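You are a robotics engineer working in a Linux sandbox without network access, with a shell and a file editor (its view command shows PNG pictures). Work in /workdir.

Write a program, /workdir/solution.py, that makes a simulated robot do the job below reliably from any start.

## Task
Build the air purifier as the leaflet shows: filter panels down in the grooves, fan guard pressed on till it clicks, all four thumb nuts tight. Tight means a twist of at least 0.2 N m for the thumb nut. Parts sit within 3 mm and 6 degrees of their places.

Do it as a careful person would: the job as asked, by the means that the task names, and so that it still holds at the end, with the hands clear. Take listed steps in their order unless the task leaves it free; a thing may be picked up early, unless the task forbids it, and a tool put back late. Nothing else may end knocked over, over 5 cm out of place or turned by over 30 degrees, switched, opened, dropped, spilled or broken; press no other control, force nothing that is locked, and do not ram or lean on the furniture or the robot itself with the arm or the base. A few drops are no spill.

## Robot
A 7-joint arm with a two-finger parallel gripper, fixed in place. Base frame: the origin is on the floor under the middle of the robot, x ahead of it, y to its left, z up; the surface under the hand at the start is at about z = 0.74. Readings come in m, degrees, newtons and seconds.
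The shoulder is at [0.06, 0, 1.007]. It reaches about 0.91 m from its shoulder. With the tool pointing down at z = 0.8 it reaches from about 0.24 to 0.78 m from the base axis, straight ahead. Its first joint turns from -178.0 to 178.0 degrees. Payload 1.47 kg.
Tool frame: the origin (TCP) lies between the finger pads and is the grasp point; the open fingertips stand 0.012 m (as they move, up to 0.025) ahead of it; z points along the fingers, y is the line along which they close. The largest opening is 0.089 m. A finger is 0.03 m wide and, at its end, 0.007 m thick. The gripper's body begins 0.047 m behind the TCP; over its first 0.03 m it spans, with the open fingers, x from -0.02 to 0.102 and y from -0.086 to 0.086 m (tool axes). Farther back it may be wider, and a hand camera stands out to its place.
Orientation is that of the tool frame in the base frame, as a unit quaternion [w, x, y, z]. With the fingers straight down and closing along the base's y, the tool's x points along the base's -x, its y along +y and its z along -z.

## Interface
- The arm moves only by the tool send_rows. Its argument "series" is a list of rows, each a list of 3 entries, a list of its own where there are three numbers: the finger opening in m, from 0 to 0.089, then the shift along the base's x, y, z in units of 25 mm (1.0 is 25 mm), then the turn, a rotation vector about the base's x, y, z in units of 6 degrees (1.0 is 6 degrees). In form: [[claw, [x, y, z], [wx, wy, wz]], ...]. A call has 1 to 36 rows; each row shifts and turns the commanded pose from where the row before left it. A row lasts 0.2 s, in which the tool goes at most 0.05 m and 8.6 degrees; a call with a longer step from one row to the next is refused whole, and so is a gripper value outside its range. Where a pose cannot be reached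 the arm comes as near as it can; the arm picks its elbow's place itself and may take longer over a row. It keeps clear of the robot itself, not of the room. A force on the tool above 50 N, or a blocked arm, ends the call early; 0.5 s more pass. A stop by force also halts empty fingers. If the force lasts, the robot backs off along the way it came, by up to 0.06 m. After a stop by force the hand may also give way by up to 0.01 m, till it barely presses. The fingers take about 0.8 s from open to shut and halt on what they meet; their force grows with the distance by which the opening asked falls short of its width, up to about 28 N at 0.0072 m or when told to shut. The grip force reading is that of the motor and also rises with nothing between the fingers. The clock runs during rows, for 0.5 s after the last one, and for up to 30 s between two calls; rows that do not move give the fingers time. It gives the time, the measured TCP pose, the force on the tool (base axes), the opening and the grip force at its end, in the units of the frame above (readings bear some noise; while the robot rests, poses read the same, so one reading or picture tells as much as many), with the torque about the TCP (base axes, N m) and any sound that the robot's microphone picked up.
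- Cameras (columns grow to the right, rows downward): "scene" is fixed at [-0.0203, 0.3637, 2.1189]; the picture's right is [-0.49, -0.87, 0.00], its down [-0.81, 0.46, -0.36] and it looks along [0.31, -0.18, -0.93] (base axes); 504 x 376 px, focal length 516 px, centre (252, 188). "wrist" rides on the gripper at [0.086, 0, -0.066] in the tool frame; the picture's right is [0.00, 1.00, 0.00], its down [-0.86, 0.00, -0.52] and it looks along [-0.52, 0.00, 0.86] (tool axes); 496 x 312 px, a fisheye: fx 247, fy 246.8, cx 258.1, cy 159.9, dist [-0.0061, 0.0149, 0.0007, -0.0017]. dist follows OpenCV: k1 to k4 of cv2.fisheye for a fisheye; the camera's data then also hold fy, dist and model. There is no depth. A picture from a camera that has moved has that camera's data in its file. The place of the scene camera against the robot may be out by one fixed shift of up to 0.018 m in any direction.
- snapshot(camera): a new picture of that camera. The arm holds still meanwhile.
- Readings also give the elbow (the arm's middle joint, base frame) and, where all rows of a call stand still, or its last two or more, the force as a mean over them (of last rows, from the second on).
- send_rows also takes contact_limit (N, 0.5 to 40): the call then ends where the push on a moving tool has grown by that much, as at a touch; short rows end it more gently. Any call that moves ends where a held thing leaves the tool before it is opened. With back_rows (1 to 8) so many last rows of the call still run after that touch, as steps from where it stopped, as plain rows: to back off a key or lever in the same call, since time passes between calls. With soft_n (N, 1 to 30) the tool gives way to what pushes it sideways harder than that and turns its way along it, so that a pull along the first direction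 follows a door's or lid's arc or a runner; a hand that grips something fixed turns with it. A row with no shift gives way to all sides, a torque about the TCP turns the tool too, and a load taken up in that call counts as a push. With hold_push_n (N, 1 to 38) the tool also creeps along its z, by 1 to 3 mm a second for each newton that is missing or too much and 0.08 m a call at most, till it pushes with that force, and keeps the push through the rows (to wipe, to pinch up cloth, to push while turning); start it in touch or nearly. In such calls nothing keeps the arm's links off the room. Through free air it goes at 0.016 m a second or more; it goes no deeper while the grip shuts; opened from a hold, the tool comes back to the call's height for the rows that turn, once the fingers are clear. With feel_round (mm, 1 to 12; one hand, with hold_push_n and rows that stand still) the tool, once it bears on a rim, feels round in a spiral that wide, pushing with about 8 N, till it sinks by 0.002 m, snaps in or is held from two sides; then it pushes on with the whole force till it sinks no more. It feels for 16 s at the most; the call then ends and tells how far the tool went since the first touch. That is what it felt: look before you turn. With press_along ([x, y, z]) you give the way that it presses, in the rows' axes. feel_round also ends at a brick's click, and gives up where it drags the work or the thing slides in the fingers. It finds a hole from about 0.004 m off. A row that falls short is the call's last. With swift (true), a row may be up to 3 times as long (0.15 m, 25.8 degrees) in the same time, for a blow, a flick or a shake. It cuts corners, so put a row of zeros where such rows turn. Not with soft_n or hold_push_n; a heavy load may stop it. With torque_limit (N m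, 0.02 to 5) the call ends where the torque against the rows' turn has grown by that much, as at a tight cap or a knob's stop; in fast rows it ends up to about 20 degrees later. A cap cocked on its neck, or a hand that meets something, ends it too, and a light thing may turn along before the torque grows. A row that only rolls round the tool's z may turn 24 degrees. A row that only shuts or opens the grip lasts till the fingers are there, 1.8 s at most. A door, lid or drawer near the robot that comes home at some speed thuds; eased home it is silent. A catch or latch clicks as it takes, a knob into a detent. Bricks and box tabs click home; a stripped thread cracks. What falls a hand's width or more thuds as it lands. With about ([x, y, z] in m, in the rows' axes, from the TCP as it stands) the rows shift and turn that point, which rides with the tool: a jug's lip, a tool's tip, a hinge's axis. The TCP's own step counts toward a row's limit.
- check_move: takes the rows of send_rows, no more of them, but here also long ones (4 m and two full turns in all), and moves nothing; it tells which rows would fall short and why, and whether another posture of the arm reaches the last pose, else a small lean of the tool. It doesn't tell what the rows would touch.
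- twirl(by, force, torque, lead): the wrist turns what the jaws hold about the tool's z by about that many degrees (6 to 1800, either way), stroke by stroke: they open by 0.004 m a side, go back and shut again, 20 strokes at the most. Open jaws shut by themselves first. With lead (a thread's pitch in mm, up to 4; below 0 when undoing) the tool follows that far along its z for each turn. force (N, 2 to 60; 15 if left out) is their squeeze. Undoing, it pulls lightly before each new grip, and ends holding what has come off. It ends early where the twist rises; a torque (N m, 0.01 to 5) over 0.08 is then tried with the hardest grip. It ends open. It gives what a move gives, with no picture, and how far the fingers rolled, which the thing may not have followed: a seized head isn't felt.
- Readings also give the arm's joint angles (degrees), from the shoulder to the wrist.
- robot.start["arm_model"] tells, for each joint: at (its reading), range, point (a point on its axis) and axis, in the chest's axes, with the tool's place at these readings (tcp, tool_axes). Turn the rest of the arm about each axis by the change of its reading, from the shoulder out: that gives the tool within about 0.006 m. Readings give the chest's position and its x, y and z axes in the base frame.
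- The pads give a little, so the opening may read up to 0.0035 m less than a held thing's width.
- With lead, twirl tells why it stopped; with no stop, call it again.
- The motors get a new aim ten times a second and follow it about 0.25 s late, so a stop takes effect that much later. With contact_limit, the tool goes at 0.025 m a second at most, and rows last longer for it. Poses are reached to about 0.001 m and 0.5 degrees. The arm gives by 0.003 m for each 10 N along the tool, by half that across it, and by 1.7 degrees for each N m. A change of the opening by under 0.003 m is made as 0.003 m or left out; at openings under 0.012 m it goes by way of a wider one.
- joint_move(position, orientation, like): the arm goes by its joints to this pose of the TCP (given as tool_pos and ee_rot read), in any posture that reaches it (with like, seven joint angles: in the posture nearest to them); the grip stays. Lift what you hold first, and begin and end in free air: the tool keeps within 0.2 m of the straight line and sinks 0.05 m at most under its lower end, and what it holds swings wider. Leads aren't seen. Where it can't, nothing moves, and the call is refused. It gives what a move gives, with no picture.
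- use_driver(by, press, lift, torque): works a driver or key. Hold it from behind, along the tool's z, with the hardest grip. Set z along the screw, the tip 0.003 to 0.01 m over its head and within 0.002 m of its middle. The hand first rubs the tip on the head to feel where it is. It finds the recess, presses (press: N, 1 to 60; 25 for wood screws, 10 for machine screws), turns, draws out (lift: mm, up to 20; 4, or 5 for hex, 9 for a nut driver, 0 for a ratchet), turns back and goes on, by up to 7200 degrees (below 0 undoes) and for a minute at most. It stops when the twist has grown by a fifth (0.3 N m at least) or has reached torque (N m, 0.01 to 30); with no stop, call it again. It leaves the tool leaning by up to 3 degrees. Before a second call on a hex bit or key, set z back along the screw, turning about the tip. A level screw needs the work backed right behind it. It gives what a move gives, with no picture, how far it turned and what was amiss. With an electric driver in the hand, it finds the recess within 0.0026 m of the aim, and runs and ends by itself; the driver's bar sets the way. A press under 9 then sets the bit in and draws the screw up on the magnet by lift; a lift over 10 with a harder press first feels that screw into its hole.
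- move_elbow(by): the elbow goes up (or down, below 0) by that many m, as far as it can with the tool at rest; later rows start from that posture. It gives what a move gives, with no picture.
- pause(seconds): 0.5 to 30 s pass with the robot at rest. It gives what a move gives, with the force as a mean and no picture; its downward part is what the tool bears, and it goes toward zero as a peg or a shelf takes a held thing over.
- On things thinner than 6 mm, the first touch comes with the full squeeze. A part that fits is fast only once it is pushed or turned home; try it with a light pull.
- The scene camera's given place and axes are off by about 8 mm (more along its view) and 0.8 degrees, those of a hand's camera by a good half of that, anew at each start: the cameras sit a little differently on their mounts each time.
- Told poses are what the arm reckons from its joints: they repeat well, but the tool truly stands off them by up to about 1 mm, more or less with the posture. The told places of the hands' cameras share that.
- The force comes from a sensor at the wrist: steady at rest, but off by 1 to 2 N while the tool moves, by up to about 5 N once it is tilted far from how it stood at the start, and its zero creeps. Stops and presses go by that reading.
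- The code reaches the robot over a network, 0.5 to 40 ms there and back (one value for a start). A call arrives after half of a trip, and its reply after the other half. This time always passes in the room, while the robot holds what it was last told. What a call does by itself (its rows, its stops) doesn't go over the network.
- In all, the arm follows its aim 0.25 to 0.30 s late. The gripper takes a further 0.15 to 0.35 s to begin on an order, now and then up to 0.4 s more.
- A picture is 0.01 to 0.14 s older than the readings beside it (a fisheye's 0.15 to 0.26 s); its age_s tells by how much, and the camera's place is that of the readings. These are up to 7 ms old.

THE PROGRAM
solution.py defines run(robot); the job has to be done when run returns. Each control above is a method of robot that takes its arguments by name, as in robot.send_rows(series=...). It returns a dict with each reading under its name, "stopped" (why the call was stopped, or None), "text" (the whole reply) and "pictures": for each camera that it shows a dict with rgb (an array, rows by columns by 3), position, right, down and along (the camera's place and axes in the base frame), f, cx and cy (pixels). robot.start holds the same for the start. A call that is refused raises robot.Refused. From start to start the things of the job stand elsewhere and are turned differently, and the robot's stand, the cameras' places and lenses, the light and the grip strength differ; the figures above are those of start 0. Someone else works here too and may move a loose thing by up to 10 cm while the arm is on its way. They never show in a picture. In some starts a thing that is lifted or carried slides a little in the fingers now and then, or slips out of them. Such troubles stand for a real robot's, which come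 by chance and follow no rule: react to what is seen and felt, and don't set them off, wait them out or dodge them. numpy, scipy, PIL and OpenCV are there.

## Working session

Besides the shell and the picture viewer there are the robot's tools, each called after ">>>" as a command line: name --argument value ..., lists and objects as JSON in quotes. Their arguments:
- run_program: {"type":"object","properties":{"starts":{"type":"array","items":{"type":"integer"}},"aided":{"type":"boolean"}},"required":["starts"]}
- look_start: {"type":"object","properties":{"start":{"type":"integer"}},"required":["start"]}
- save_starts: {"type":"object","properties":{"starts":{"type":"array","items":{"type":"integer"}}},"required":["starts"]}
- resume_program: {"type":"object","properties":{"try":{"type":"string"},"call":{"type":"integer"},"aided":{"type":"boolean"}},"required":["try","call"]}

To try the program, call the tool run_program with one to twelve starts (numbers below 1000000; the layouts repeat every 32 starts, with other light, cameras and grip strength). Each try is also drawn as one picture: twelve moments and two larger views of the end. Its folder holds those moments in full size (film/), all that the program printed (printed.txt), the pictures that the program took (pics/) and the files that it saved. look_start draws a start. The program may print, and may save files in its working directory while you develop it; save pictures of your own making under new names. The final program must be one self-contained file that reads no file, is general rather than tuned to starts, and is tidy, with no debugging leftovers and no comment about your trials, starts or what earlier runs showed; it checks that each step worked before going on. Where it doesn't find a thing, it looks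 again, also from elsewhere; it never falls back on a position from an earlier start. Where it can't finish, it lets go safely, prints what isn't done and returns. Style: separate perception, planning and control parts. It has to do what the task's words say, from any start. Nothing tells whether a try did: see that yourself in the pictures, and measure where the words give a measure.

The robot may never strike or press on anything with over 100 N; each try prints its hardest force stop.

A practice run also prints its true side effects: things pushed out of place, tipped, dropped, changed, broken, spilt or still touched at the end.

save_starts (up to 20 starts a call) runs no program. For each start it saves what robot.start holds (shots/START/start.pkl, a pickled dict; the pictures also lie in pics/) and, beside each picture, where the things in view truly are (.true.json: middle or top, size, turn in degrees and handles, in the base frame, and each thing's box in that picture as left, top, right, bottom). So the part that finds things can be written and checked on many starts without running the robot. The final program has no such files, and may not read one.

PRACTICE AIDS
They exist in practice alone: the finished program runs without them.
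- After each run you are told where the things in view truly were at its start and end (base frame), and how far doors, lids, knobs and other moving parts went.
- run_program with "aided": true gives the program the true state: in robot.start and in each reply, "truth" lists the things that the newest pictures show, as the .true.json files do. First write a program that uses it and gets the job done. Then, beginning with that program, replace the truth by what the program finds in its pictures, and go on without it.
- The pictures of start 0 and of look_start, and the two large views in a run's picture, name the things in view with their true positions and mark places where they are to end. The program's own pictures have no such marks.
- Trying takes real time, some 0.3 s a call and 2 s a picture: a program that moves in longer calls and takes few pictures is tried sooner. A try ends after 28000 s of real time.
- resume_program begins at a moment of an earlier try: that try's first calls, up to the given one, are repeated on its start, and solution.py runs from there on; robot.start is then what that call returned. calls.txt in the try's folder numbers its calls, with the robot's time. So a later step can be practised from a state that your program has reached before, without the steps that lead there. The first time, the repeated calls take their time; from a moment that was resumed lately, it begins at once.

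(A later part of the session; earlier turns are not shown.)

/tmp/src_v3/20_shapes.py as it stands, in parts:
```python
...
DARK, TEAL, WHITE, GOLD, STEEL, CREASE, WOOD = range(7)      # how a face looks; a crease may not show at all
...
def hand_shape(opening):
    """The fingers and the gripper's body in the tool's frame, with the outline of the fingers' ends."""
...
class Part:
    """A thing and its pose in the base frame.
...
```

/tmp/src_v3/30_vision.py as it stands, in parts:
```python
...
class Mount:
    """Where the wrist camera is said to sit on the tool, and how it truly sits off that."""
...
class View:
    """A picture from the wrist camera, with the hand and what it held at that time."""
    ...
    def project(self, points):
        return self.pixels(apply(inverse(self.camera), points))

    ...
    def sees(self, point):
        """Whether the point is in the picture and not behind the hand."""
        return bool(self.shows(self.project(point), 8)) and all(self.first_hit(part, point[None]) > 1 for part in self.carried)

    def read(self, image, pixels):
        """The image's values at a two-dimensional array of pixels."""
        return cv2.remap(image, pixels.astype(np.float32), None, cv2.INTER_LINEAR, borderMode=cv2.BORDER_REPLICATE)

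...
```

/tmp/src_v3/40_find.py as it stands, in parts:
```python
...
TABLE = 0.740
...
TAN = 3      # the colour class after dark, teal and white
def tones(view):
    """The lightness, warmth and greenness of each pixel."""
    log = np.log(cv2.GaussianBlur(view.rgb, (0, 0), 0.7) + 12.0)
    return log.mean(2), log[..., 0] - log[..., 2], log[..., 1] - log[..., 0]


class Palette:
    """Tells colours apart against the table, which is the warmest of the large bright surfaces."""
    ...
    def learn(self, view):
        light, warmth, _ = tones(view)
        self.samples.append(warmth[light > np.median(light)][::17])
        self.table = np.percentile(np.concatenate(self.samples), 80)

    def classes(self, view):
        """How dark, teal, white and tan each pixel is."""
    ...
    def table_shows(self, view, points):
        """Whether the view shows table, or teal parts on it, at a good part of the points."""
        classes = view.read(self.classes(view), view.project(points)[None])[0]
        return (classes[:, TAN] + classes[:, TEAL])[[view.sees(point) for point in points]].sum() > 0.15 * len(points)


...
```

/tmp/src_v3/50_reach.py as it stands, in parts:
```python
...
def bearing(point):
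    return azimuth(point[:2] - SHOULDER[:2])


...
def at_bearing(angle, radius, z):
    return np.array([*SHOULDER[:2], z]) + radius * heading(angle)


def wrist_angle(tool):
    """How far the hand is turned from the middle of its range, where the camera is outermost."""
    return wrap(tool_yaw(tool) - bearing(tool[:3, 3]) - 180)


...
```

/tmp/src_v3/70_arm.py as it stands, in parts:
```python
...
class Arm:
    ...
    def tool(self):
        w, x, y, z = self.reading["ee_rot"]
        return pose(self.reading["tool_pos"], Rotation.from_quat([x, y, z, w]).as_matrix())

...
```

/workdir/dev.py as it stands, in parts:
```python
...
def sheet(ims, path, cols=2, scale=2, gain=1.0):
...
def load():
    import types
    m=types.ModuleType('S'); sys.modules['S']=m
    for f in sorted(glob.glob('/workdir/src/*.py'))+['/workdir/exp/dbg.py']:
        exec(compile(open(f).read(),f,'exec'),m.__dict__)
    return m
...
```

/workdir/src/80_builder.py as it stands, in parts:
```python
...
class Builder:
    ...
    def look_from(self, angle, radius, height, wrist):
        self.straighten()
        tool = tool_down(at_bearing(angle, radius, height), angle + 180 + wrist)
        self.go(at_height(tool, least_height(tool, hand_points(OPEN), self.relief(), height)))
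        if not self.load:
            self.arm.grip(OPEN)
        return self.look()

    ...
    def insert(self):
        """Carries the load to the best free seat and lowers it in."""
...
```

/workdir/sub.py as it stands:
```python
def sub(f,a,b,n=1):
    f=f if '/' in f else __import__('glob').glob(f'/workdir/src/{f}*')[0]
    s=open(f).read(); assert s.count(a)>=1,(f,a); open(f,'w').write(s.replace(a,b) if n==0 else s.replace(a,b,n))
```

View /workdir/tmp/v.png

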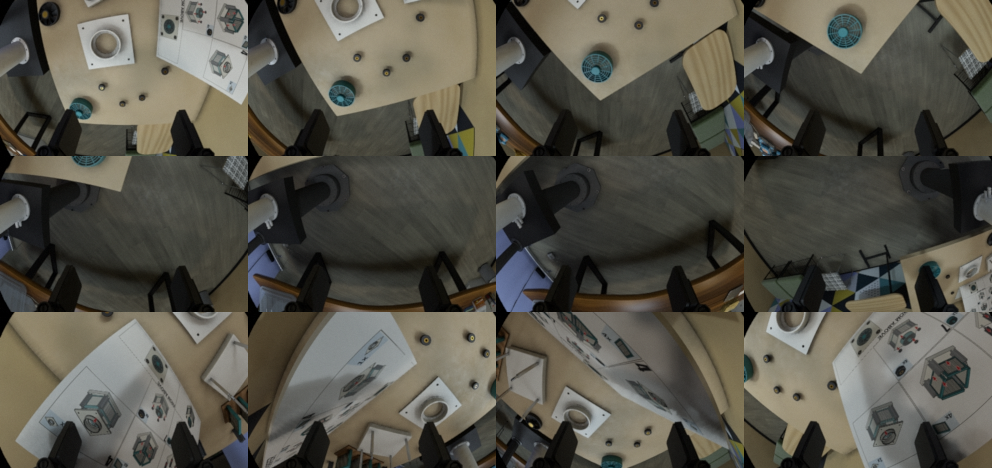

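```bash
cd /workdir && cat dev.py | head -40; for f in runs/02[1345]*/out.txt; do grep -m1 "^    base" $f | awk '{printf "%s/%s ", $2,$3}'; done; echo; for f in runs/02[1345]*/out.txt; do grep -m2 "^    base" $f | tail -1 | awk '{printf "%s/%s ", $2,$3}'; done; echo; grep -c calibration runs/02[1345]*/out.txt | grep -v ":1$"; grep -l "did not find the panel" runs/*/out.txt
```

```text
import pickle, numpy as np, cv2
from PIL import Image
def sheet(ims, path, cols=2, scale=2, gain=1.0):
    ims=[cv2.resize(np.clip(i.astype(np.float32)*gain,0,255).astype(np.uint8),None,fx=scale,fy=scale,interpolation=cv2.INTER_CUBIC) if scale!=1 else i for i in ims]
    h=max(i.shape[0] for i in ims); w=max(i.shape[1] for i in ims)
    rows=(len(ims)+cols-1)//cols
    W=np.zeros((rows*h,cols*w,3),np.uint8)
    for k,i in enumerate(ims):
        W[(k//cols)*h:(k//cols)*h+i.shape[0],(k%cols)*w:(k%cols)*w+i.shape[1]]=i
    Image.fromarray(W).save(path)

import glob, sys
def load():
    import types
    m=types.ModuleType('S'); sys.modules['S']=m
    for f in sorted(glob.glob('/workdir/src/*.py'))+['/workdir/exp/dbg.py']:
        exec(compile(open(f).read(),f,'exec'),m.__dict__)
    return m
KIND={'purifier base':'base','corner post':'post','filter panel':'panel','fan deck':'deck','fan unit':'fan','fan guard':'guard','thumb nut':'nut'}
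def truth_parts(S,truth):
    return [S.Part(KIND[t['name']],S.upright(t['centre'][0],t['centre'][1],t['foot_top_z'][0],t['yaw'])) for t in truth if t['name'] in KIND]
def overlay(S,view,parts,others=None,scale=3,reach=3,gain=1.0,crop=None):
    im=cv2.resize(np.clip(view.rgb*gain,0,255).astype(np.uint8),None,fx=scale,fy=scale,interpolation=cv2.INTER_CUBIC)
    for p in parts:
        pts,px,n,look=S.visible_edges(view,p,parts if others is None else others)
        if not len(px): continue
        off,ok=S.find_edges(view,px,n,look,reach)
        for q,o,k in zip(px,off,ok):
            c=(0,255,0) if k and abs(o)<0.8 else ((255,160,0) if k else (255,0,0))
            cv2.circle(im,tuple(int(v) for v in np.round(((q+0.5)*scale-0.5)*8)),10,c,-1,cv2.LINE_AA,3)
    if crop is not None:
        im=im[crop[1]*scale:crop[3]*scale,crop[0]*scale:crop[2]*scale]
    return im

def logged(S,d):
    G=pickle.load(open(glob.glob(f'/workdir/runs/{d}/log.pkl')[0],'rb')); m=S.Mount(G['told']); m.error=G['error']; out={}
    for e in G['log']:
        P=[]
        for k,p,seat in e['parts']:
            q=S.Part(k,p); q.seat=seat; P.append(q)
0.78/0.38 0.81/0.60 0.65/0.33 0.59/0.59 0.52/0.54 0.75/0.72 0.85/0.65 0.60/0.64 0.77/0.64 0.77/0.94 0.85/0.88 0.78/0.71 0.86/0.92 0.71/0.72 0.82/0.42 0.88/0.95 0.68/0.36 0.58/0.52 0.71/0.73 0.72/0.40 0.56/0.55 0.83/0.93 0.72/0.81 0.83/0.49 0.83/0.51 0.89/0.77 0.72/0.47 0.28/0.13 0.78/0.69 0.84/0.51 0.80/0.62 0.68/0.55 0.72/0.75 0.81/0.63 0.86/0.94 0.70/0.49 
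0.28/0.17 0.25/0.13 0.22/0.17 0.25/0.11 0.24/0.17 0.29/0.19 0.24/0.13 0.26/0.27 0.21/0.13 0.26/0.17 0.24/0.26 0.27/0.22 0.27/0.20 0.28/0.17 0.26/0.20 0.26/0.12 0.28/0.20 0.23/0.11 0.23/0.12 0.25/0.15 0.24/0.20 0.23/0.09 0.26/0.14 0.22/0.16 0.24/0.15 0.26/0.14 0.25/0.17 0.27/0.19 0.26/0.16 0.23/0.10 0.30/0.23 0.23/0.12 0.25/0.21 0.24/0.14 0.26/0.09 0.26/0.19 
runs/025_start101/out.txt:3
runs/021_start14/out.txt
```

```bash
cd /workdir && cat src/30_vision.py | sed -n 1,75p
```

```text
# ======================================================================================
# Perception: pictures, and fitting the models' edges to them
# ======================================================================================

# What tells each look from its surroundings: one or two sets of weights on log red, green and blue,
# scaled so that a step of 1 counts as an edge. Against its own shadow a dark part shows by its cooler colour.
LOOK_WEIGHTS = np.array([[[-2.0, -1.75, -1.25], [-6.0, -2.0, 7.0]],
                         [[-6.2, 3.1, 3.1]] * 2,
                         [[-11.0, 0.0, 20.0]] * 2,
                         [[6.7, 1.3, -4.7]] * 2,
                         [[0, 0, 0]] * 2, [[0, 0, 0]] * 2])
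ANY_STEP = np.array([0, 0, 0, 0, 8.4, 6.5])      # the same for looks that show by a step of any colour
GAMMA = 2.2                                      # blur is even on both sides of an edge only in linear light


class Mount:
    """Where the wrist camera is said to sit on the tool, and how it truly sits off that."""

    def __init__(self, told):
        self.told = told
        self.error = np.eye(4)


class View:
    """A picture from the wrist camera, with the hand and what it held at that time."""

    def __init__(self, picture, mount, opening):
        self.rgb = np.asarray(picture["rgb"], np.float32)
        self.size = np.array(self.rgb.shape[1::-1])
        self.focal = np.array([picture["f"], picture["fy"]])
        self.centre, self.bend = np.array([picture["cx"], picture["cy"]]), picture["dist"]
        self.told, self.mount = camera_pose(picture), mount
        self.tool = self.told @ inverse(mount.told)
        self.carried = [Part("hand", self.tool, hand_shape(opening))]

    @property
    def camera(self):
        return self.told @ self.mount.error

    def pixels(self, local):
        """The pixels of points given in the camera's frame."""
        x, z = local[..., :2], local[..., 2:]
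        radius = np.maximum(np.linalg.norm(x, axis=-1, keepdims=True), 1e-12)
        angle = np.minimum(np.arctan2(radius, z), 1.4)
        square, (k1, k2, k3, k4) = angle ** 2, self.bend
        angle = angle * (1 + square * (k1 + square * (k2 + square * (k3 + square * k4))))
        return self.centre + self.focal * x / radius * angle

    def project(self, points):
        return self.pixels(apply(inverse(self.camera), points))

    def rays(self, pixels):
        """Unit lines of sight through the pixels, in the base frame."""
        flat = (pixels - self.centre) / self.focal
        bent = np.linalg.norm(flat, axis=-1, keepdims=True)
        angles = np.linspace(0, 1.35, 200)
        radii = (self.pixels(np.column_stack([np.sin(angles), 0 * angles, np.cos(angles)])) - self.centre)[:, 0]
        angle = np.interp(bent, radii / self.focal[0], angles)
        return np.concatenate([unit(flat) * np.sin(angle), np.cos(angle)], -1) @ self.camera[:3, :3].T

    def shows(self, pixels, margin=0.0):
        inside = ((pixels >= margin) & (pixels <= self.size - 1 - margin)).all(-1)
        return inside & (np.linalg.norm((pixels - self.centre) / self.focal, axis=-1) < 1.02 - margin / self.focal[0])

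    def sees(self, point):
        """Whether the point is in the picture and not behind the hand."""
        return bool(self.shows(self.project(point), 8)) and all(self.first_hit(part, point[None]) > 1 for part in self.carried)

    def read(self, image, pixels):
        """The image's values at a two-dimensional array of pixels."""
        return cv2.remap(image, pixels.astype(np.float32), None, cv2.INTER_LINEAR, borderMode=cv2.BORDER_REPLICATE)

    def first_hit(self, part, points):
        """Where the part lies on the lines of sight through the points; 1 is at the point."""
```

```bash
cd /workdir && sed -n 40,60p dev.py; cat > tmp/sw.py <<'E'
import sys; sys.path.insert(0,'/workdir')
from dev import *
S=load()
for d in sorted(glob.glob('/workdir/runs/02[45]*')):
    G=pickle.load(open(d+'/log.pkl','rb')); m=S.Mount(G['told']); pal=S.Palette(); row=[]; ref=None
    for e in G['log'][:22]:
        pic=dict(G['pic'],rgb=e['rgb']); v=S.View(pic,m,e['width']); v.told=e['told']; v.tool=v.told@np.linalg.inv(m.told); v.carried=[S.Part('hand',v.tool,S.hand_shape(e['width']))]
        if abs(v.tool[2,3]-1.08)>0.005: break
        pal.learn(v); l,w,_=S.tones(v); t=(np.abs(w-pal.table+0.02)<0.1)&(l>np.percentile(l,40))
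        L=np.median(l[t]) if t.mean()>0.02 else np.nan
        ref=L if ref is None else ref
        row.append('%d:%.1f'%(S.bearing(v.tool[:3,3]),L-ref))
    print(d[-8:],' '.join(row))
E
python tmp/sw.py
```

```text
            q=S.Part(k,p); q.seat=seat; P.append(q)
        T=e['told']; v=S.View(dict(G['pic'],rgb=e['rgb'],position=T[:3,3],right=T[:3,0],down=T[:3,1],along=T[:3,2]),m,e['width'])
        v.carried+=[S.Part(k,p) for k,p in e['held']]; v.parts=P; v.truth=e['truth']; out[e['call']]=v
    return out
_start64 -36:0.0 -18:-0.0 0:-0.2 17:-0.2 35:-0.2 53:-0.2 53:-0.2 35:-0.2 17:-0.1 0:-0.1 -18:-0.0 -36:0.0 -54:0.1
_start65 -45:0.0 -27:0.0 -9:-0.2 8:-0.4 26:-0.4 44:-0.4 62:-0.4 62:-0.3 44:-0.5 26:-0.3 8:-0.2 -9:-0.0 -27:-0.0 -45:-0.1 -63:-0.2
_start66 -5:0.0 12:-0.1 30:-0.3 48:-0.6 66:-0.5 84:-0.6 84:-0.5 66:-0.5 48:-0.3 30:-0.2 12:-0.1 -5:-0.0 -23:-0.7 -41:-0.8 -59:-0.7 -77:-0.8
_start67 -49:0.0 -31:-0.0 -13:-0.1 4:-0.1 22:-0.1 40:-0.1 58:-0.0 58:-0.1 40:-0.1 22:-0.1 4:-0.1 -13:0.1 -31:0.0 -49:0.1
_start68 34:0.0 16:-0.0 -1:0.2 -19:0.1 -37:0.2 -55:0.2 -55:0.0 -37:0.1 -19:0.2
_start69 48:0.0 30:0.1 12:0.2 -5:0.3 -23:0.4 -41:0.4 -59:0.2 -77:-0.1 -95:-0.3 -113:-0.2 -113:-0.2 -95:-0.0 -77:0.1 -59:0.2 -41:0.4 -23:0.3 -5:0.3 12:0.0 30:-0.0 48:0.0
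_start70 11:0.0 -6:-0.5 -24:-0.7 -42:-0.7 -60:-0.7 -78:-0.9 -96:-0.8 -114:-0.8 -114:-0.7 -96:-0.7 -78:-0.8 -60:-0.7 -42:-0.6 -24:-0.5 -6:-0.1 11:-0.0 29:-0.0 47:-0.4
_start71 25:0.0 7:0.1 -10:0.2 -28:0.2 -46:0.3 -64:-0.3 -82:-0.3 -100:-0.3 -100:-0.3 -82:-0.2 -64:0.2 -46:0.2 -28:0.2 -10:0.2 7:0.1 25:-0.1 43:-0.1 61:-0.1
_start72 16:0.0 -1:-0.0 -19:-0.6 -37:-0.7 -55:-0.7 -73:-0.8 -91:-0.8 -109:-0.6 -109:-0.6 -91:-0.7 -73:-0.7 -55:-0.7 -37:-0.6 -19:0.0 -1:0.0 16:-0.0 34:-0.1 52:-0.2
_start74 51:0.0 33:0.0 15:0.2 -2:0.4 -20:0.4 -38:0.4 -56:-0.2 -56:0.2 -38:0.3 -20:0.3 -2:0.3 15:-0.0 33:-0.0 51:0.0
_start76 38:0.0 20:0.1 2:0.2 -15:0.4 -33:0.4 -51:0.3 -69:-0.1 -87:-0.1 -105:-0.2 -105:-0.1 -87:0.1 -69:0.3 -51:0.2 -33:0.2 -15:0.2 3:0.1 20:0.0 38:0.0 57:0.1
_start77 16:0.0 -1:-0.1 -19:0.0 -37:0.0 -37:-0.0 -19:0.0 -1:0.0 16:-0.1 34:-0.1 52:0.0
start100 -55:0.0 -37:-0.1 -19:-0.1 -1:-0.3 16:-0.3 34:-0.3 52:-0.3 52:-0.1 34:-0.2 16:-0.3 -1:-0.1 -19:-0.1 -37:-0.0 -55:-0.0
start101 0:0.0 -18:-0.0 -36:-0.1 -54:-0.1 -72:-0.3 -90:-0.6 -108:-0.6 -108:-0.4
start102 8:0.0 8:-0.1 26:-0.2 44:-0.5 62:-0.5 80:-0.4 98:-0.4
start103 -23:0.0 -5:-0.1 12:-0.4 30:-0.5 48:-0.5 48:-0.4 30:-0.5 12:-0.2 -5:-0.1 -23:-0.0 -41:-0.0 -59:-0.0 -77:-0.9 -95:-0.7 -113:-0.6
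start104 6:0.0 6:0.0 24:0.1 42:-0.0 60:-0.1 78:-0.2 96:-0.1
start105 -46:0.0 -28:-0.0 -10:-0.2 7:-0.5 25:-0.5 43:-0.5 61:-0.3 61:-0.4 43:-0.4 25:-0.4 7:-0.2 -10:-0.1 -28:-0.1 -46:-0.0 -64:0.0 -82:-0.6 -100:-0.7
_start96 7:0.0 -10:0.1 -28:0.1 -46:0.1 -46:-0.1 -28:-0.1 -10:0.1 7:-0.2 25:-0.4 43:-0.3 61:-0.3
_start97 33:0.0 15:0.1 -2:0.2 -20:0.2 -38:0.3 -56:0.4 -56:0.2 -38:0.3 -20:0.2 -2:0.0 15:0.1 33:0.1 51:0.0
_start98 84:0.0 66:0.0 48:0.2 30:0.5 12:0.5 -5:-0.1 -23:-0.1 -41:-0.2 -59:-0.1 -77:-0.3 -95:-0.1 -77:-0.1 -59:-0.0 -41:-0.3 -23:0.1 -5:0.3 12:0.3 30:0.2 48:0.1 66:0.0
_start99 -53:0.0 -35:0.1 -17:-0.1 0:-0.3 18:-0.3 36:-0.4 54:-0.4 54:-0.3 36:-0.4 18:-0.3 0:-0.1 -17:-0.0 -35:0.0 -53:0.1 -71:-0.2 -89:-0.7 -107:-0.6
```

```bash
cd /workdir && ls shots | tr '\n' ' '; ls shots/0 shots/0/pics; python - <<'E'
import glob,numpy as np
from PIL import Image
ims=[]
for s in range(16):
    f=glob.glob(f'/workdir/shots/{s}/pics/*scene.png')
    ims.append(np.array(Image.open(f[0]).convert('RGB').resize((315,235))) if f else np.zeros((235,315,3),np.uint8))
Image.fromarray(np.vstack([np.hstack(ims[i:i+4]) for i in range(0,16,4)])).save('/workdir/tmp/v.png')
E
```

```text
0 1 10 11 12 13 14 15 2 3 4 5 6 7 8 9 shots/0:
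pics
start.pkl

shots/0/pics:
000_scene.json
000_scene.png
000_scene.true.json
000_wrist.json
000_wrist.png
000_wrist.true.json
```

View /workdir/tmp/v.png

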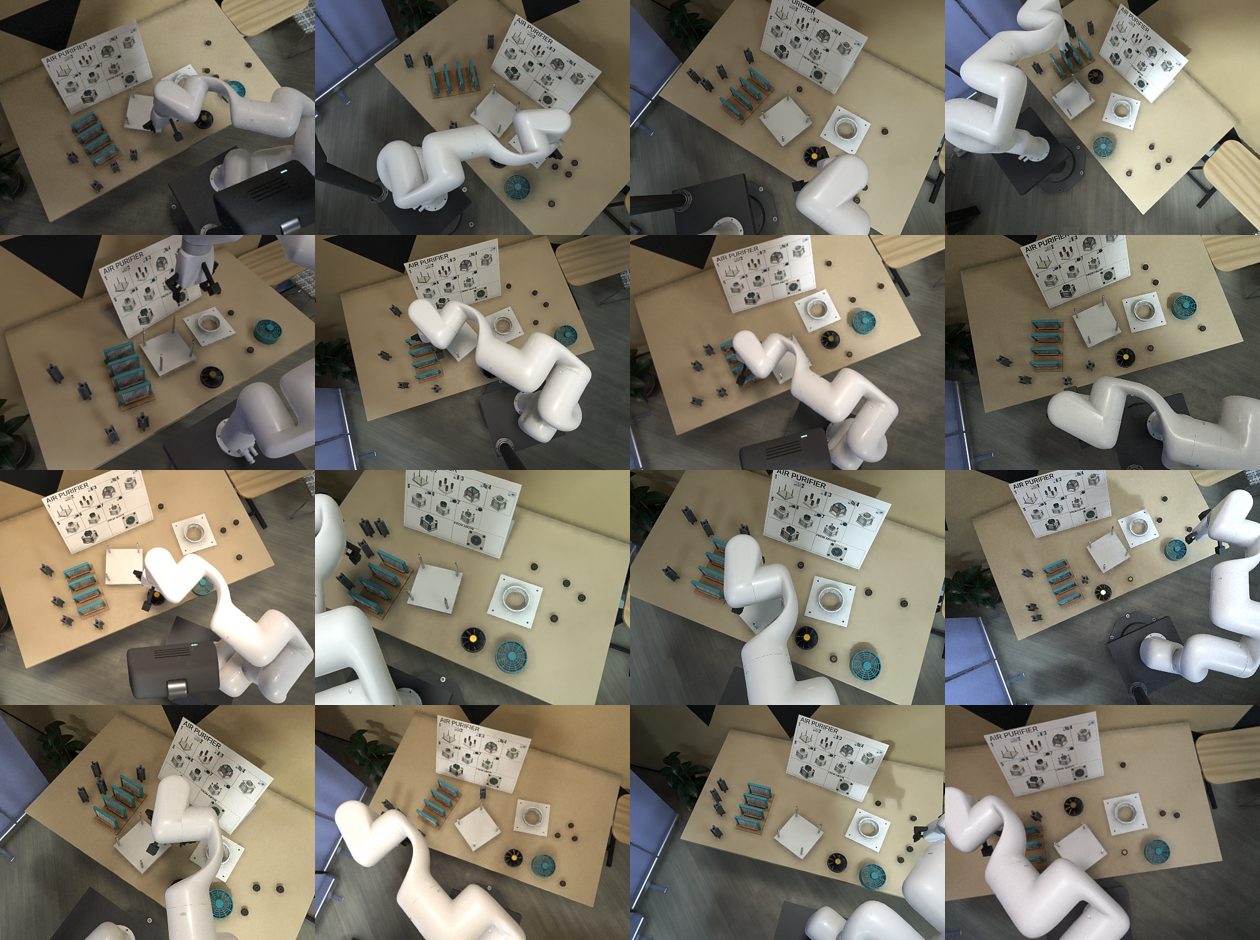

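```bash
cd /workdir && cat > tmp/sw.py <<'E'
import sys; sys.path.insert(0,'/workdir')
from dev import *
S=load(); ims=[]
for d in sorted(glob.glob('/workdir/runs/02[45]*')):
    G=pickle.load(open(d+'/log.pkl','rb')); m=S.Mount(G['told']); pal=S.Palette(); row=[]
    for e in G['log'][:22]:
        T=e['told']; v=S.View(dict(G['pic'],rgb=e['rgb'],position=T[:3,3],right=T[:3,0],down=T[:3,1],along=T[:3,2]),m,e['width'])
        if abs(v.tool[2,3]-1.08)>0.005: break
        pal.learn(v); a=S.bearing(v.tool[:3,3]); way=-np.sign(S.wrist_angle(v.tool))
        pts=np.array([S.at_bearing(a+way*more,out,S.TABLE) for more in (22,26,30) for out in np.arange(0.35,0.8,0.04)])
        C=pal.classes(v); c=v.read(C,v.project(pts)[None])[0]; sees=np.array([v.sees(p) for p in pts])
        row.append('%d:%.2f'%(a,(c[:,3]+c[:,1])[sees].sum()/len(pts)))
        if d.endswith(('101','70')) and len(row)<=8:
            im=np.hstack([e['rgb'],(C[...,[3,1,2]]*255).astype(np.uint8)]).copy()
            for p,s in zip(v.project(pts),sees): cv2.circle(im,tuple(int(x) for x in p),3,(0,255,0) if s else (255,0,0),-1)
            ims.append(im[::2,::2])
    print(d[-8:],'%.2f'%pal.table,' '.join(row))
sheet(ims,'/workdir/tmp/v.png',cols=2,scale=1)
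E
python tmp/sw.py
```

```text
_start64 0.32 -36:0.70 -18:0.57 0:0.28 17:0.87 35:0.66 53:0.05 53:0.47 35:0.27 17:0.58 0:0.90 -18:0.75 -36:0.29 -54:0.00
_start65 0.36 -45:0.63 -27:0.49 -9:0.28 8:0.78 26:0.80 44:0.26 62:0.02 62:0.81 44:0.47 26:0.33 8:0.51 -9:0.87 -27:0.64 -45:0.41 -63:0.07
_start66 0.29 -5:0.71 12:0.76 30:0.56 48:0.80 66:0.52 84:0.03 84:0.66 66:0.56 48:0.54 30:0.80 12:0.63 -5:0.59 -23:0.92 -41:0.91 -59:0.83 -77:0.51
_start67 0.50 -49:0.67 -31:0.44 -13:0.31 4:0.78 22:0.84 40:0.33 58:0.08 58:0.56 40:0.44 22:0.49 4:0.58 -13:0.82 -31:0.65 -49:0.00
_start68 0.22 34:0.41 16:0.29 -1:0.53 -19:0.96 -37:0.72 -55:0.00 -55:0.62 -37:0.42 -19:0.11
_start69 0.28 48:0.29 30:0.24 12:0.59 -5:0.93 -23:0.62 -41:0.76 -59:0.81 -77:0.83 -95:0.77 -113:0.77 -113:0.41 -95:0.41 -77:0.69 -59:0.90 -41:0.85 -23:0.34 -5:0.47 12:0.66 30:0.73 48:0.34
_start70 0.29 11:0.63 -6:0.90 -24:0.89 -42:0.90 -60:0.88 -78:0.79 -96:0.82 -114:0.69 -114:0.94 -96:0.95 -78:0.96 -60:0.85 -42:0.69 -24:0.90 -6:0.77 11:0.57 29:0.50 47:0.76
_start71 0.28 25:0.49 7:0.77 -10:0.84 -28:0.68 -46:0.38 -64:0.80 -82:0.77 -100:0.73 -100:0.16 -82:0.65 -64:0.90 -46:0.81 -28:0.55 -10:0.42 7:0.81 25:0.63 43:0.17 61:0.06
_start72 0.34 16:0.77 -1:0.88 -19:0.97 -37:0.91 -55:0.97 -73:0.94 -91:0.79 -109:0.74 -109:0.95 -91:0.96 -73:0.94 -55:0.71 -37:0.65 -19:0.81 -1:0.71 16:0.86 34:0.53 52:0.83
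_start74 0.44 51:0.50 33:0.51 15:0.18 -2:0.84 -20:0.50 -38:0.39 -56:0.02 -56:0.91 -38:0.67 -20:0.41 -2:0.58 15:0.53 33:0.65 51:0.04
_start76 0.32 38:0.44 20:0.42 2:0.58 -15:0.75 -33:0.75 -51:0.84 -69:0.88 -87:0.86 -105:0.87 -105:0.48 -87:0.63 -69:0.92 -51:0.80 -33:0.31 -15:0.54 3:0.58 20:0.75 38:0.53 57:0.00
_start77 0.38 16:0.67 -1:0.86 -19:0.49 -37:0.00 -37:0.72 -19:0.72 -1:0.34 16:0.76 34:0.38 52:0.04
start100 0.34 -55:0.64 -37:0.44 -19:0.17 -1:0.89 16:0.67 34:0.66 52:0.13 52:0.82 34:0.39 16:0.26 -1:0.47 -19:0.96 -37:0.73 -55:0.00
start101 0.24 0:0.96 -18:0.73 -36:0.49 -54:0.31 -72:0.71 -90:0.79 -108:0.77 -108:0.02
start102 0.22 8:0.08 8:0.44 26:0.50 44:0.70 62:0.65 80:0.32 98:0.17
start103 0.36 -23:0.58 -5:0.44 12:0.78 30:0.46 48:0.02 48:0.47 30:0.56 12:0.59 -5:0.81 -23:0.66 -41:0.36 -59:0.33 -77:0.89 -95:0.79 -113:0.33
start104 0.41 6:0.00 6:0.67 24:0.78 42:0.35 60:0.80 78:0.45 96:0.04
start105 0.32 -46:0.60 -28:0.44 -10:0.26 7:0.73 25:0.75 43:0.16 61:0.01 61:0.52 43:0.38 25:0.33 7:0.62 -10:0.81 -28:0.75 -46:0.32 -64:0.36 -82:0.78 -100:0.52
_start96 0.33 7:0.72 -10:0.82 -28:0.45 -46:0.00 -46:0.81 -28:0.72 -10:0.38 7:0.65 25:0.74 43:0.30 61:0.02
_start97 0.32 33:0.24 15:0.36 -2:0.81 -20:0.74 -38:0.18 -56:0.03 -56:0.88 -38:0.45 -20:0.31 -2:0.56 15:0.77 33:0.65 51:0.10
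_start98 0.26 84:0.60 66:0.60 48:0.58 30:0.84 12:0.83 -5:0.97 -23:0.94 -41:0.97 -59:0.87 -77:0.83 -95:0.97 -77:0.97 -59:0.95 -41:0.82 -23:0.81 -5:0.62 12:0.73 30:0.59 48:0.83 66:0.50
_start99 0.36 -53:0.85 -35:0.35 -17:0.38 0:0.74 18:0.74 36:0.56 54:0.02 54:0.53 36:0.33 18:0.41 0:0.73 -17:0.77 -35:0.66 -53:0.25 -71:0.64 -89:0.66 -107:0.29
```

View /workdir/tmp/v.png

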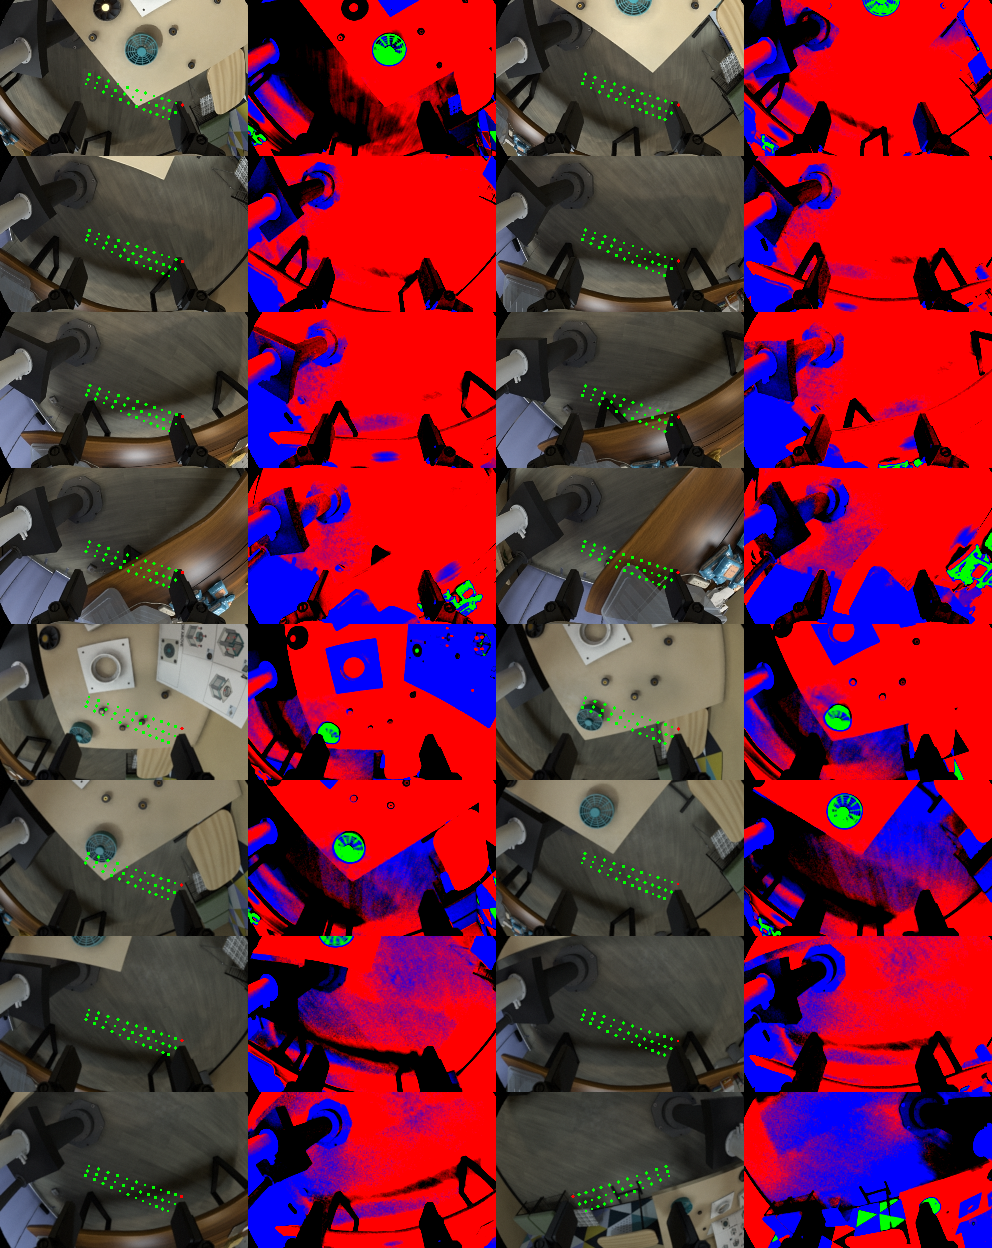

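```bash
cd /workdir && cat > tmp/sw.py <<'E'
import sys; sys.path.insert(0,'/workdir')
from dev import *
S=load(); ims=[]
for d in sorted(glob.glob('/workdir/runs/02[1345]*')):
    G=pickle.load(open(d+'/log.pkl','rb')); m=S.Mount(G['told']); row=[]; last=None; off=False
    for e in G['log'][:26]:
        T=e['told']; v=S.View(dict(G['pic'],rgb=e['rgb'],position=T[:3,3],right=T[:3,0],down=T[:3,1],along=T[:3,2]),m,e['width'])
        if abs(v.tool[2,3]-1.08)>0.005: break
        a=S.bearing(v.tool[:3,3]); way=-np.sign(S.wrist_angle(v.tool))
        pts=np.array([S.at_bearing(a+way*more,out,S.TABLE) for more in (22,26,30) for out in np.arange(0.35,0.8,0.04)])
        l=S.tones(v)[0]; c=v.read(l,v.project(pts)[None])[0]; sees=np.array([v.sees(p) for p in pts])
        if way!=last: row.append('|'); last=way
        row.append('%d'%(100*(c>np.percentile(l,90)-0.55)[sees].sum()/len(pts)))
    print(d[-8:],' '.join(row))
E
python tmp/sw.py
```

```text
_start14 | 94 86 94 63 75 63 | 91 97 94 83 80 13
_start15 | 86 94 94 91 61 2 | 94 86 77 69 63 80 75
_start33 | 88 94 94 61 77 83 66 | 83 72 94 77 77 72 8 0 36 19
_start35 | 94 66 41 86 94 72 | 66 66 94 91 80 91 63
_start36 | 69 91 91 88 72 30 0 8 27 | 77 83 97 97 91 66 58 72 88 80
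_start41 | 91 88 88 38 80 77 | 69 97 94 83 63 30 0
_start32 | 94 94 88 66 55 80 63 | 69 94 94 94 88 52 2 0 63
_start34 | 66 94 80 77 38 0 52 11 44 38 | 97 97 75 63 66 75 94 88 61 88
_start37 | 86 94 88 25 0 | 94 86 86 86 55 77 58
_start38 | 91 75 75 66 5 0 0 25 41 | 94
_start39 | 72 66 5 0 66 33 41 | 91 58 86 77 88 66 80 55 75 75
_start40 | 33 0 0 11 30 44 41 30 | 94 94 91 66 69 88 86 94 72 50
_start42 | 88 61 13 0 80 50 38 | 69 61 80 91 94 91 69 44 72 72
_start43 | 88 94 61 47 0 | 97 66 69 38 75 88
_start64 | 97 80 97 50 69 75 | 83 88 97 97 63 25 0
_start65 | 91 86 83 63 80 86 58 | 88 72 94 83 72 63 2 0
_start66 | 77 91 88 58 77 97 | 72 97 80 77 36 0 88 58 63 47
_start67 | 91 91 75 41 86 88 72 | 50 72 88 91 77 86 44
_start68 | 66 97 97 91 75 0 | 94 94 86
_start69 | 88 77 86 94 33 16 0 69 47 38 | 77 55 80 91 97 83 88 80 61 75
_start70 | 19 0 55 16 36 38 27 47 | 91 91 94 77 66 88 77 77 50 33
_start71 | 86 91 86 36 0 41 27 36 | 69 61 86 86 91 88 63 61 86 63
_start72 | 16 0 94 47 47 36 33 22 | 91 91 91 77 63 83 88 91 80 69
_start74 | 91 88 91 86 58 5 0 | 83 88 88 72 55 75 72
_start76 | 88 88 86 69 66 0 80 58 63 | 69 69 83 88 97 86 58 72 97 77
_start77 | 80 77 77 41 | 88 88 83 50 50 69
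start100 | 94 94 72 61 58 88 88 | 66 61 97 94 88 63 0
start101 | 91 66 55 11 88 61 66 | 75
start102 | 8 | 91 94 69 69 77 61
start103 | 75 83 50 55 75 | 80 83 86 75 50 0 0 27 25 41
start104 | 44 | 91 94 80 61 69 69
start105 | 88 75 88 25 66 91 69 | 50 86 88 86 72 61 2 0 55 27
_start96 | 91 75 50 0 | 97 86 69 72 55 69 63
_start97 | 86 83 83 72 25 0 | 75 86 91 83 61 86 75
_start98 | 83 97 69 66 19 0 61 36 50 41 | 97 97 83 66 80 83 72 66 41 80
_start99 | 91 94 83 52 69 94 77 | 50 77 88 86 75 50 0 47 41 38
```

```bash
cd /workdir && cat > tmp/sw.py <<'E'
import sys; sys.path.insert(0,'/workdir')
from dev import *
S=load(); ims=[]
for d in sorted(glob.glob('/workdir/runs/02[1345]*')):
    G=pickle.load(open(d+'/log.pkl','rb')); m=S.Mount(G['told']); row=[]; last=None; pal=S.Palette()
    for e in G['log'][:26]:
        T=e['told']; v=S.View(dict(G['pic'],rgb=e['rgb'],position=T[:3,3],right=T[:3,0],down=T[:3,1],along=T[:3,2]),m,e['width'])
        if abs(v.tool[2,3]-1.08)>0.005: break
        a=S.bearing(v.tool[:3,3]); way=-np.sign(S.wrist_angle(v.tool)); pal.learn(v)
        pts=np.array([S.at_bearing(a+way*more,out,S.TABLE) for more in (22,26,30) for out in np.arange(0.35,0.8,0.04)])
        l=S.tones(v)[0]; px=v.project(pts)[None]; b=v.read(l,px)[0]>np.percentile(l,90)-0.7; sees=np.array([v.sees(p) for p in pts])
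        c=v.read(pal.classes(v),px)[0]
        if way!=last: row.append('|%d'%a); last=way
        t=(c[:,3]*b+c[:,1])[sees].sum(); w=(c[:,2]*b)[sees].sum()
        row.append('%d/%d'%(t,sees.sum()-w))
    print(d[-3:],' '.join(row))
E
python tmp/sw.py
```

```text
t14 |-31 20/21 27/30 16/17 25/29 9/14 2/10 |58 19/20 26/26 15/16 28/29 27/32 4/32
t15 |37 16/19 20/21 23/23 34/34 23/33 0/34 |-52 24/25 25/26 14/20 19/26 23/35 23/27 3/10
t33 |-43 19/22 17/17 12/13 26/33 25/29 5/6 1/8 |64 29/30 17/22 9/10 16/19 30/32 26/28 10/33 0/35 20/27 14/25
t35 |-28 18/18 10/16 21/33 28/31 7/7 0/7 |61 22/29 12/21 17/18 16/18 31/33 23/25 1/7
t36 |41 27/33 5/7 11/12 24/26 26/30 8/31 0/35 11/26 10/23 |-102 7/10 30/32 34/34 19/19 12/12 7/12 25/34 22/31 16/17 0/5
t41 |-40 25/27 13/15 12/15 16/33 25/28 4/8 |49 18/24 9/9 26/26 23/26 32/34 10/32 0/35
t32 |-43 25/26 20/21 6/8 27/30 20/33 7/10 1/9 |64 21/27 6/6 14/14 24/24 32/32 20/31 0/34 1/34 0/8
t34 |87 21/25 15/16 12/17 10/11 3/19 1/34 27/27 21/32 14/25 11/25 |-92 33/33 31/30 17/17 15/25 26/35 19/24 28/27 23/24 23/32 19/21
t37 |23 10/13 33/34 31/32 10/32 0/35 |-48 33/34 16/18 19/20 12/15 23/33 23/28 4/14
t38 |75 15/16 13/19 30/34 24/31 10/34 0/35 0/35 0/26 0/18 |-68 0/1
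t39 |-1 31/34 24/34 6/34 0/35 29/35 23/34 22/33 |-109 34/33 19/27 27/29 35/35 21/22 20/24 19/20 20/31 16/20 0/3
t40 |22 10/31 0/35 20/34 20/34 15/34 13/29 14/33 20/29 |-103 32/32 30/29 20/18 10/14 21/27 32/34 22/23 27/28 10/18 20/31
t42 |0 31/33 22/32 8/33 4/34 31/34 25/34 26/32 |-108 25/28 15/22 28/30 34/34 20/21 19/20 22/23 12/24 21/26 1/6
t43 |25 16/16 18/18 29/33 16/34 0/35 |-46 24/24 18/22 26/30 16/33 17/22 4/6
t64 |-36 25/25 20/21 10/10 22/34 23/28 1/8 |53 17/18 9/12 21/21 32/31 26/32 6/31 0/35
t65 |-45 22/24 17/18 10/11 25/33 27/31 9/10 0/11 |62 29/30 14/19 11/11 18/21 29/33 21/29 0/34 1/30
t66 |-5 24/27 27/27 20/21 21/30 18/20 0/0 |84 21/25 20/20 19/23 28/29 21/28 14/32 33/33 25/33 23/28 12/23
t67 |-49 24/25 16/18 9/16 19/32 30/33 11/14 2/10 |58 18/27 14/21 17/19 20/21 29/33 23/24 0/9
t68 |34 10/18 10/10 19/18 34/35 26/29 0/29 |-55 21/22 14/15 3/6
t69 |48 10/12 7/11 19/22 33/33 20/30 18/31 7/34 26/30 21/31 20/28 |-113 12/14 14/19 24/25 32/34 30/30 11/13 16/17 21/23 25/32 12/15
t70 |11 10/34 0/35 29/35 23/35 18/33 16/32 20/33 11/25 |-114 33/35 34/35 33/34 27/30 18/27 31/33 27/32 19/22 15/18 18/29
t71 |25 17/18 27/27 30/30 19/31 3/34 26/27 19/29 15/25 |-100 3/9 19/27 32/34 29/30 19/21 15/17 24/33 20/29 6/8 2/12
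t72 |16 15/34 0/35 33/34 25/35 26/34 19/33 16/33 17/28 |-109 33/34 33/34 31/32 22/25 15/24 28/33 25/26 30/31 19/24 25/31
t74 |51 17/19 17/18 6/6 29/28 14/26 0/32 0/35 |-56 32/34 24/26 14/16 17/23 17/24 22/28 1/6
t76 |38 15/18 15/16 21/20 27/30 25/26 11/34 31/32 24/33 26/31 |-105 14/21 21/28 32/34 28/28 11/11 19/20 14/24 25/34 19/19 0/4
t77 |16 23/27 30/33 17/21 0/5 |-37 25/26 25/27 12/16 19/32 13/25 1/7
100 |-55 21/22 15/16 6/12 25/35 22/34 23/26 4/5 |52 28/35 9/19 9/9 16/16 33/34 26/32 0/34
101 |0 32/34 23/29 17/20 9/24 25/26 22/30 21/27 |-108 0/6
102 |8 2/36 |8 15/18 18/19 19/27 23/29 11/17 6/18
103 |-23 19/23 15/17 20/33 15/25 0/5 |48 15/18 20/22 21/22 29/29 19/32 0/35 6/35 23/31 15/27 3/16
104 |6 0/10 |6 23/23 27/28 11/17 22/33 15/20 1/8
105 |-46 21/24 15/19 9/10 18/35 25/32 5/6 0/7 |61 17/31 12/14 11/14 22/25 26/31 24/32 1/35 1/34 22/28 9/19
t96 |7 25/27 28/31 12/28 0/35 |-46 29/29 26/26 9/14 21/25 21/33 10/17 0/11
t97 |33 8/12 13/17 29/31 26/32 6/31 0/35 |-56 30/34 15/19 11/11 18/22 25/34 23/27 3/8
t98 |84 19/23 21/21 19/23 26/30 7/33 0/35 30/35 25/35 18/31 21/33 |-95 35/35 35/34 31/33 24/29 28/34 22/25 24/27 19/21 21/33 18/21
t99 |-53 30/31 12/13 13/17 17/29 25/33 20/21 0/5 |54 17/27 10/17 14/16 26/26 26/32 17/32 0/35 21/32 16/25 2/12
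```

```bash
cd /workdir && python - <<'E'
from sub import sub
sub('40','''        """Whether the view shows table, or teal parts on it, at a good part of the points."""
        classes = view.read(self.classes(view), view.project(points)[None])[0]
        return (classes[:, TAN] + classes[:, TEAL])[[view.sees(point) for point in points]].sum() > 0.15 * len(points)
''','''        """Whether the view shows table, or teal parts on it, at a good part of the points that nothing white hides."""
        pixels, light = view.project(points)[None, [view.sees(point) for point in points]], tones(view)[0]
        classes, bright = view.read(self.classes(view), pixels)[0], view.read(light, pixels)[0] > np.percentile(light, 90) - 0.7
        return bright @ classes[:, TAN] + classes[:, TEAL].sum() > max(0.35 * (1 - bright * classes[:, WHITE]).sum(), 2)
''')
sub('80','''        angle, way, views = bearing(self.arm.aim[:3, 3]), -np.sign(self.arm.wrist) or 1.0, []
        for way in (way, -way):
            for _ in range(10):
                views.append(self.look_from(angle, radius, height, -90 * way))
                self.scene.palette.learn(views[-1])
                ahead = [at_bearing(angle + way * more, out, TABLE) for more in (22, 26, 30) for out in np.arange(0.35, 0.8, 0.04)]
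                if not self.scene.palette.table_shows(views[-1], np.array(ahead)) or abs(angle + 18 * way) > 115:
                    break
                angle += 18 * way
        return views
''','''        first, palette, views = bearing(self.arm.aim[:3, 3]), self.scene.palette, []
        angle, way = first, -np.sign(self.arm.wrist) or 1.0
        for way in (way, -way):
            for angle in np.arange(angle, way * max(SWEEP_RANGE, way * angle + 1), way * 18):
                views.append(self.look_from(angle, radius, height, -90 * way))
                palette.learn(views[-1])
                ahead = [at_bearing(angle + way * more, out, TABLE) for more in (22, 26, 30) for out in np.arange(0.35, 0.8, 0.04)]
                if way * (angle - first) > -1 and not palette.table_shows(views[-1], np.array(ahead)):
                    break
        return views
''')
sub('80','''WHOLE_TABLE = (-0.35, -0.85), (1.05, 1.0)
''','''WHOLE_TABLE, SWEEP_RANGE = ((-0.35, -0.85), (1.05, 1.0)), 115
''')
sub('80','''"base", 3, least=0.1):''','''"base", 3, least=0.3 / self.surveys):''')
E
cat > tmp/sw.py <<'E'
import sys; sys.path.insert(0,'/workdir')
from dev import *
S=load(); ims=[]
for d in sorted(glob.glob('/workdir/runs/02[1345]*')):
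    G=pickle.load(open(d+'/log.pkl','rb')); m=S.Mount(G['told']); row=[]; last=None; pal=S.Palette()
    for e in G['log'][:26]:
        T=e['told']; v=S.View(dict(G['pic'],rgb=e['rgb'],position=T[:3,3],right=T[:3,0],down=T[:3,1],along=T[:3,2]),m,e['width'])
        if abs(v.tool[2,3]-1.08)>0.005: break
        a=S.bearing(v.tool[:3,3]); way=-np.sign(S.wrist_angle(v.tool)); pal.learn(v)
        pts=np.array([S.at_bearing(a+way*more,out,S.TABLE) for more in (22,26,30) for out in np.arange(0.35,0.8,0.04)])
        if way!=last: row.append(' |%d'%a); last=way
        row.append('T' if pal.table_shows(v,pts) else '.')
    print(d[-3:]+''.join(row),end='   ')
E
python tmp/sw.py
```

```text
t14 |-31TTTTT. |58TTTTT.   t15 |37TTTTT. |-52TTTTTTT   t33 |-43TTTTTT. |64TTTTTT..TT   t35 |-28TTTTT. |61TTTTTT.   t36 |41TTTTT..TT |-102TTTTTTTTT.   t41 |-40TTTTTT |49TTTTT..   t32 |-43TTTTTT. |64TTTTTT...   t34 |87TTTT..TTTT |-92TTTTTTTTTT   t37 |23TTT.. |-48TTTTTT.   t38 |75TTTT..... |-68.   t39 |-1TT..TTT |-109TTTTTTTTT.   t40 |22..TTTTTT |-103TTTTTTTTTT   t42 |0TT..TTT |-108TTTTTTTTT.   t43 |25TTTT. |-46TTTTTT   t64 |-36TTTTT. |53TTTTT..   t65 |-45TTTTTT. |62TTTTTT..   t66 |-5TTTTT. |84TTTTTTTTTT   t67 |-49TTTTTT. |58TTTTTT.   t68 |34TTTTT. |-55TTT   t69 |48TTTTTT.TTT |-113TTTTTTTTTT   t70 |11..TTTTTT |-114TTTTTTTTTT   t71 |25TTTT.TTT |-100TTTTTTTTT.   t72 |16T.TTTTTT |-109TTTTTTTTTT   t74 |51TTTTT.. |-56TTTTTT.   t76 |38TTTTT.TTT |-105TTTTTTTTT.   t77 |16TTT. |-37TTTTT.   100 |-55TTTTTTT |52TTTTTT.   101 |0TTTTTTT |-108.   102 |8. |8TTTTT.   103 |-23TTTT. |48TTTTT..TT.   104 |6. |6TTTTT.   105 |-46TTTTTT. |61TTTTTT..TT   t96 |7TTT. |-46TTTTTT.   t97 |33TTTT.. |-56TTTTTTT   t98 |84TTTT..TTTT |-95TTTTTTTTTT   t99 |-53TTTTTT. |54TTTTTT.TT.   
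```

```bash
cd /workdir && python - <<'E'
import pickle,numpy as np
L=pickle.load(open('runs/025_start104/log.pkl','rb'))['log']; last=None
for e in L:
    for t in e['truth']:
        if t['name']=='corner post' and np.hypot(t['centre'][0]-0.194,t['centre'][1]-0.553)<0.01:
            if t['yaw']!=last: print(e['call'],t['centre'],t['yaw'],t['tilt']); last=t['yaw']
E
grep -n "STEP\|lowered\|slide\|FORCED\|sits\|gave" runs/025_start104/out.txt | cut -c1-140 | tail -42
```

```text
86 [0.195, 0.554, 0.942] -157.0 0
146 [0.194, 0.554, 0.81] -156.0 0
164 [0.195, 0.553, 0.81] -158.0 0
185 [0.194, 0.553, 0.81] -167.0 0
191 [0.194, 0.553, 0.81] -166.0 0
1:STEP post 0
61:STEP post 25
73: lowered #39 t95 z111.9 off[0.6 0.7 0.0] F[0.3 -0.2 0.6] w28.1 j[52 26 6 37] stopped in row 23: touch 
77:  sits post 0.91 85 [0.4 0.3 0.5 -0.0 0.0 -0.2] vs truth 0.8 -0.7 0.2 yaw -0.1 tilt 0.0/0
78:STEP post 43
79:STEP post 43
91: lowered #56 t133 z111.5 off[0.5 0.3 0.0] F[0.1 -0.3 0.8] w28.1 j[53 9 12 46] stopped in row 23: touch 
95:  sits post 0.94 85 [0.7 0.7 1.1 -0.0 -0.0 -0.2] vs truth 0.7 0.3 0.1 yaw -0.5 tilt 0.0/0
96:STEP post 60
97:STEP post 60
111: lowered #74 t170 z112.0 off[-0.3 0.2 0.0] F[-0.3 -0.5 1.0] w28.1 j[71 40 -4 45] stopped in row 23: touch 
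115:  sits post 0.91 90 [0.0 0.2 -0.2 -0.0 0.0 -0.1] vs truth 0.9 0.3 1.0 yaw -0.3 tilt 0.0/0
116:STEP post 78
117:STEP post 78
129: lowered #91 t206 z110.6 off[-0.3 -0.1 0.0] F[0.3 -1.4 1.7] w28.1 j[36 20 37 -66] stopped in row 23: touch 
133:  sits post 0.84 73 [0.1 -0.1 -0.4 -0.0 -0.0 -0.1] vs truth 1.0 -0.3 0.4 yaw -0.3 tilt 0.0/0
134:STEP post 95
135:STEP panel 95
143:FORCED DROP panel 15 26 [161.7 537.8 898.3]
172:  sits panel 0.18 214 [0.5 -0.8 3.1 0.0 0.0 -0.1] vs truth 178.9 17.2 23.5 yaw 24.7 tilt 0.0/5
173:  sits panel 0.23 180 [0.2 -0.5 1.4 0.0 -0.0 -0.2] vs truth 92.0 52.7 21.8 yaw 24.7 tilt 0.0/5
174:  sits panel 0.18 278 [-0.8 1.5 6.2 -0.0 -0.0 -0.1] vs truth 55.9 -31.7 26.6 yaw 24.8 tilt 0.0/5
175:  sits panel 0.18 210 [0.3 -0.2 2.5 -0.0 0.0 -0.2] vs truth 143.4 -68.6 22.9 yaw 24.7 tilt 0.0/5
224:STEP panel 114
236: lowered #128 t291 z117.0 off[0.5 1.1 0.0] F[0.2 -0.1 0.9] w11.9 j[62 16 0 38] stopped in row 14: touch 
240:  sits panel 0.93 73 [-1.2 -0.6 -0.8 0.0 -0.0 0.1] vs truth -0.4 -0.5 -0.8 yaw -0.1 tilt 0.0/0
241:STEP panel 132
242:STEP panel 132
254: lowered #145 t325 z117.1 off[0.3 0.6 0.0] F[0.3 -0.2 1.1] w11.9 j[55 17 17 -36] stopped in row 14: touch 
258:  sits panel 0.93 59 [0.5 -0.4 -0.9 0.0 0.0 0.1] vs truth 1.1 -1.7 -0.7 yaw 0.0 tilt 0.0/0
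259:STEP panel 149
260:STEP panel 149
274: lowered #163 t359 z118.7 off[0.6 0.4 1.7] F[-0.7 -0.8 3.6] w11.9 j[89 28 -17 56]  
278:  sits panel 1.00 47 [-0.1 -0.4 -1.2 0.0 0.0 0.3] vs truth -0.0 -0.4 -0.8 yaw 0.1 tilt 0.0/0
279:STEP panel 167
280:STEP panel 167
353: lowered #190 t417 z117.5 off[0.6 0.1 0.0] F[0.2 -0.3 1.4] w11.9 j[69 32 -10 -55] stopped in row 14: touch 
357:  sits panel 0.95 63 [-0.0 -0.6 -0.2 -0.0 -0.0 0.3] vs truth 0.6 -1.2 -0.7 yaw 0.1 tilt 0.0/0
358:STEP panel 194
```

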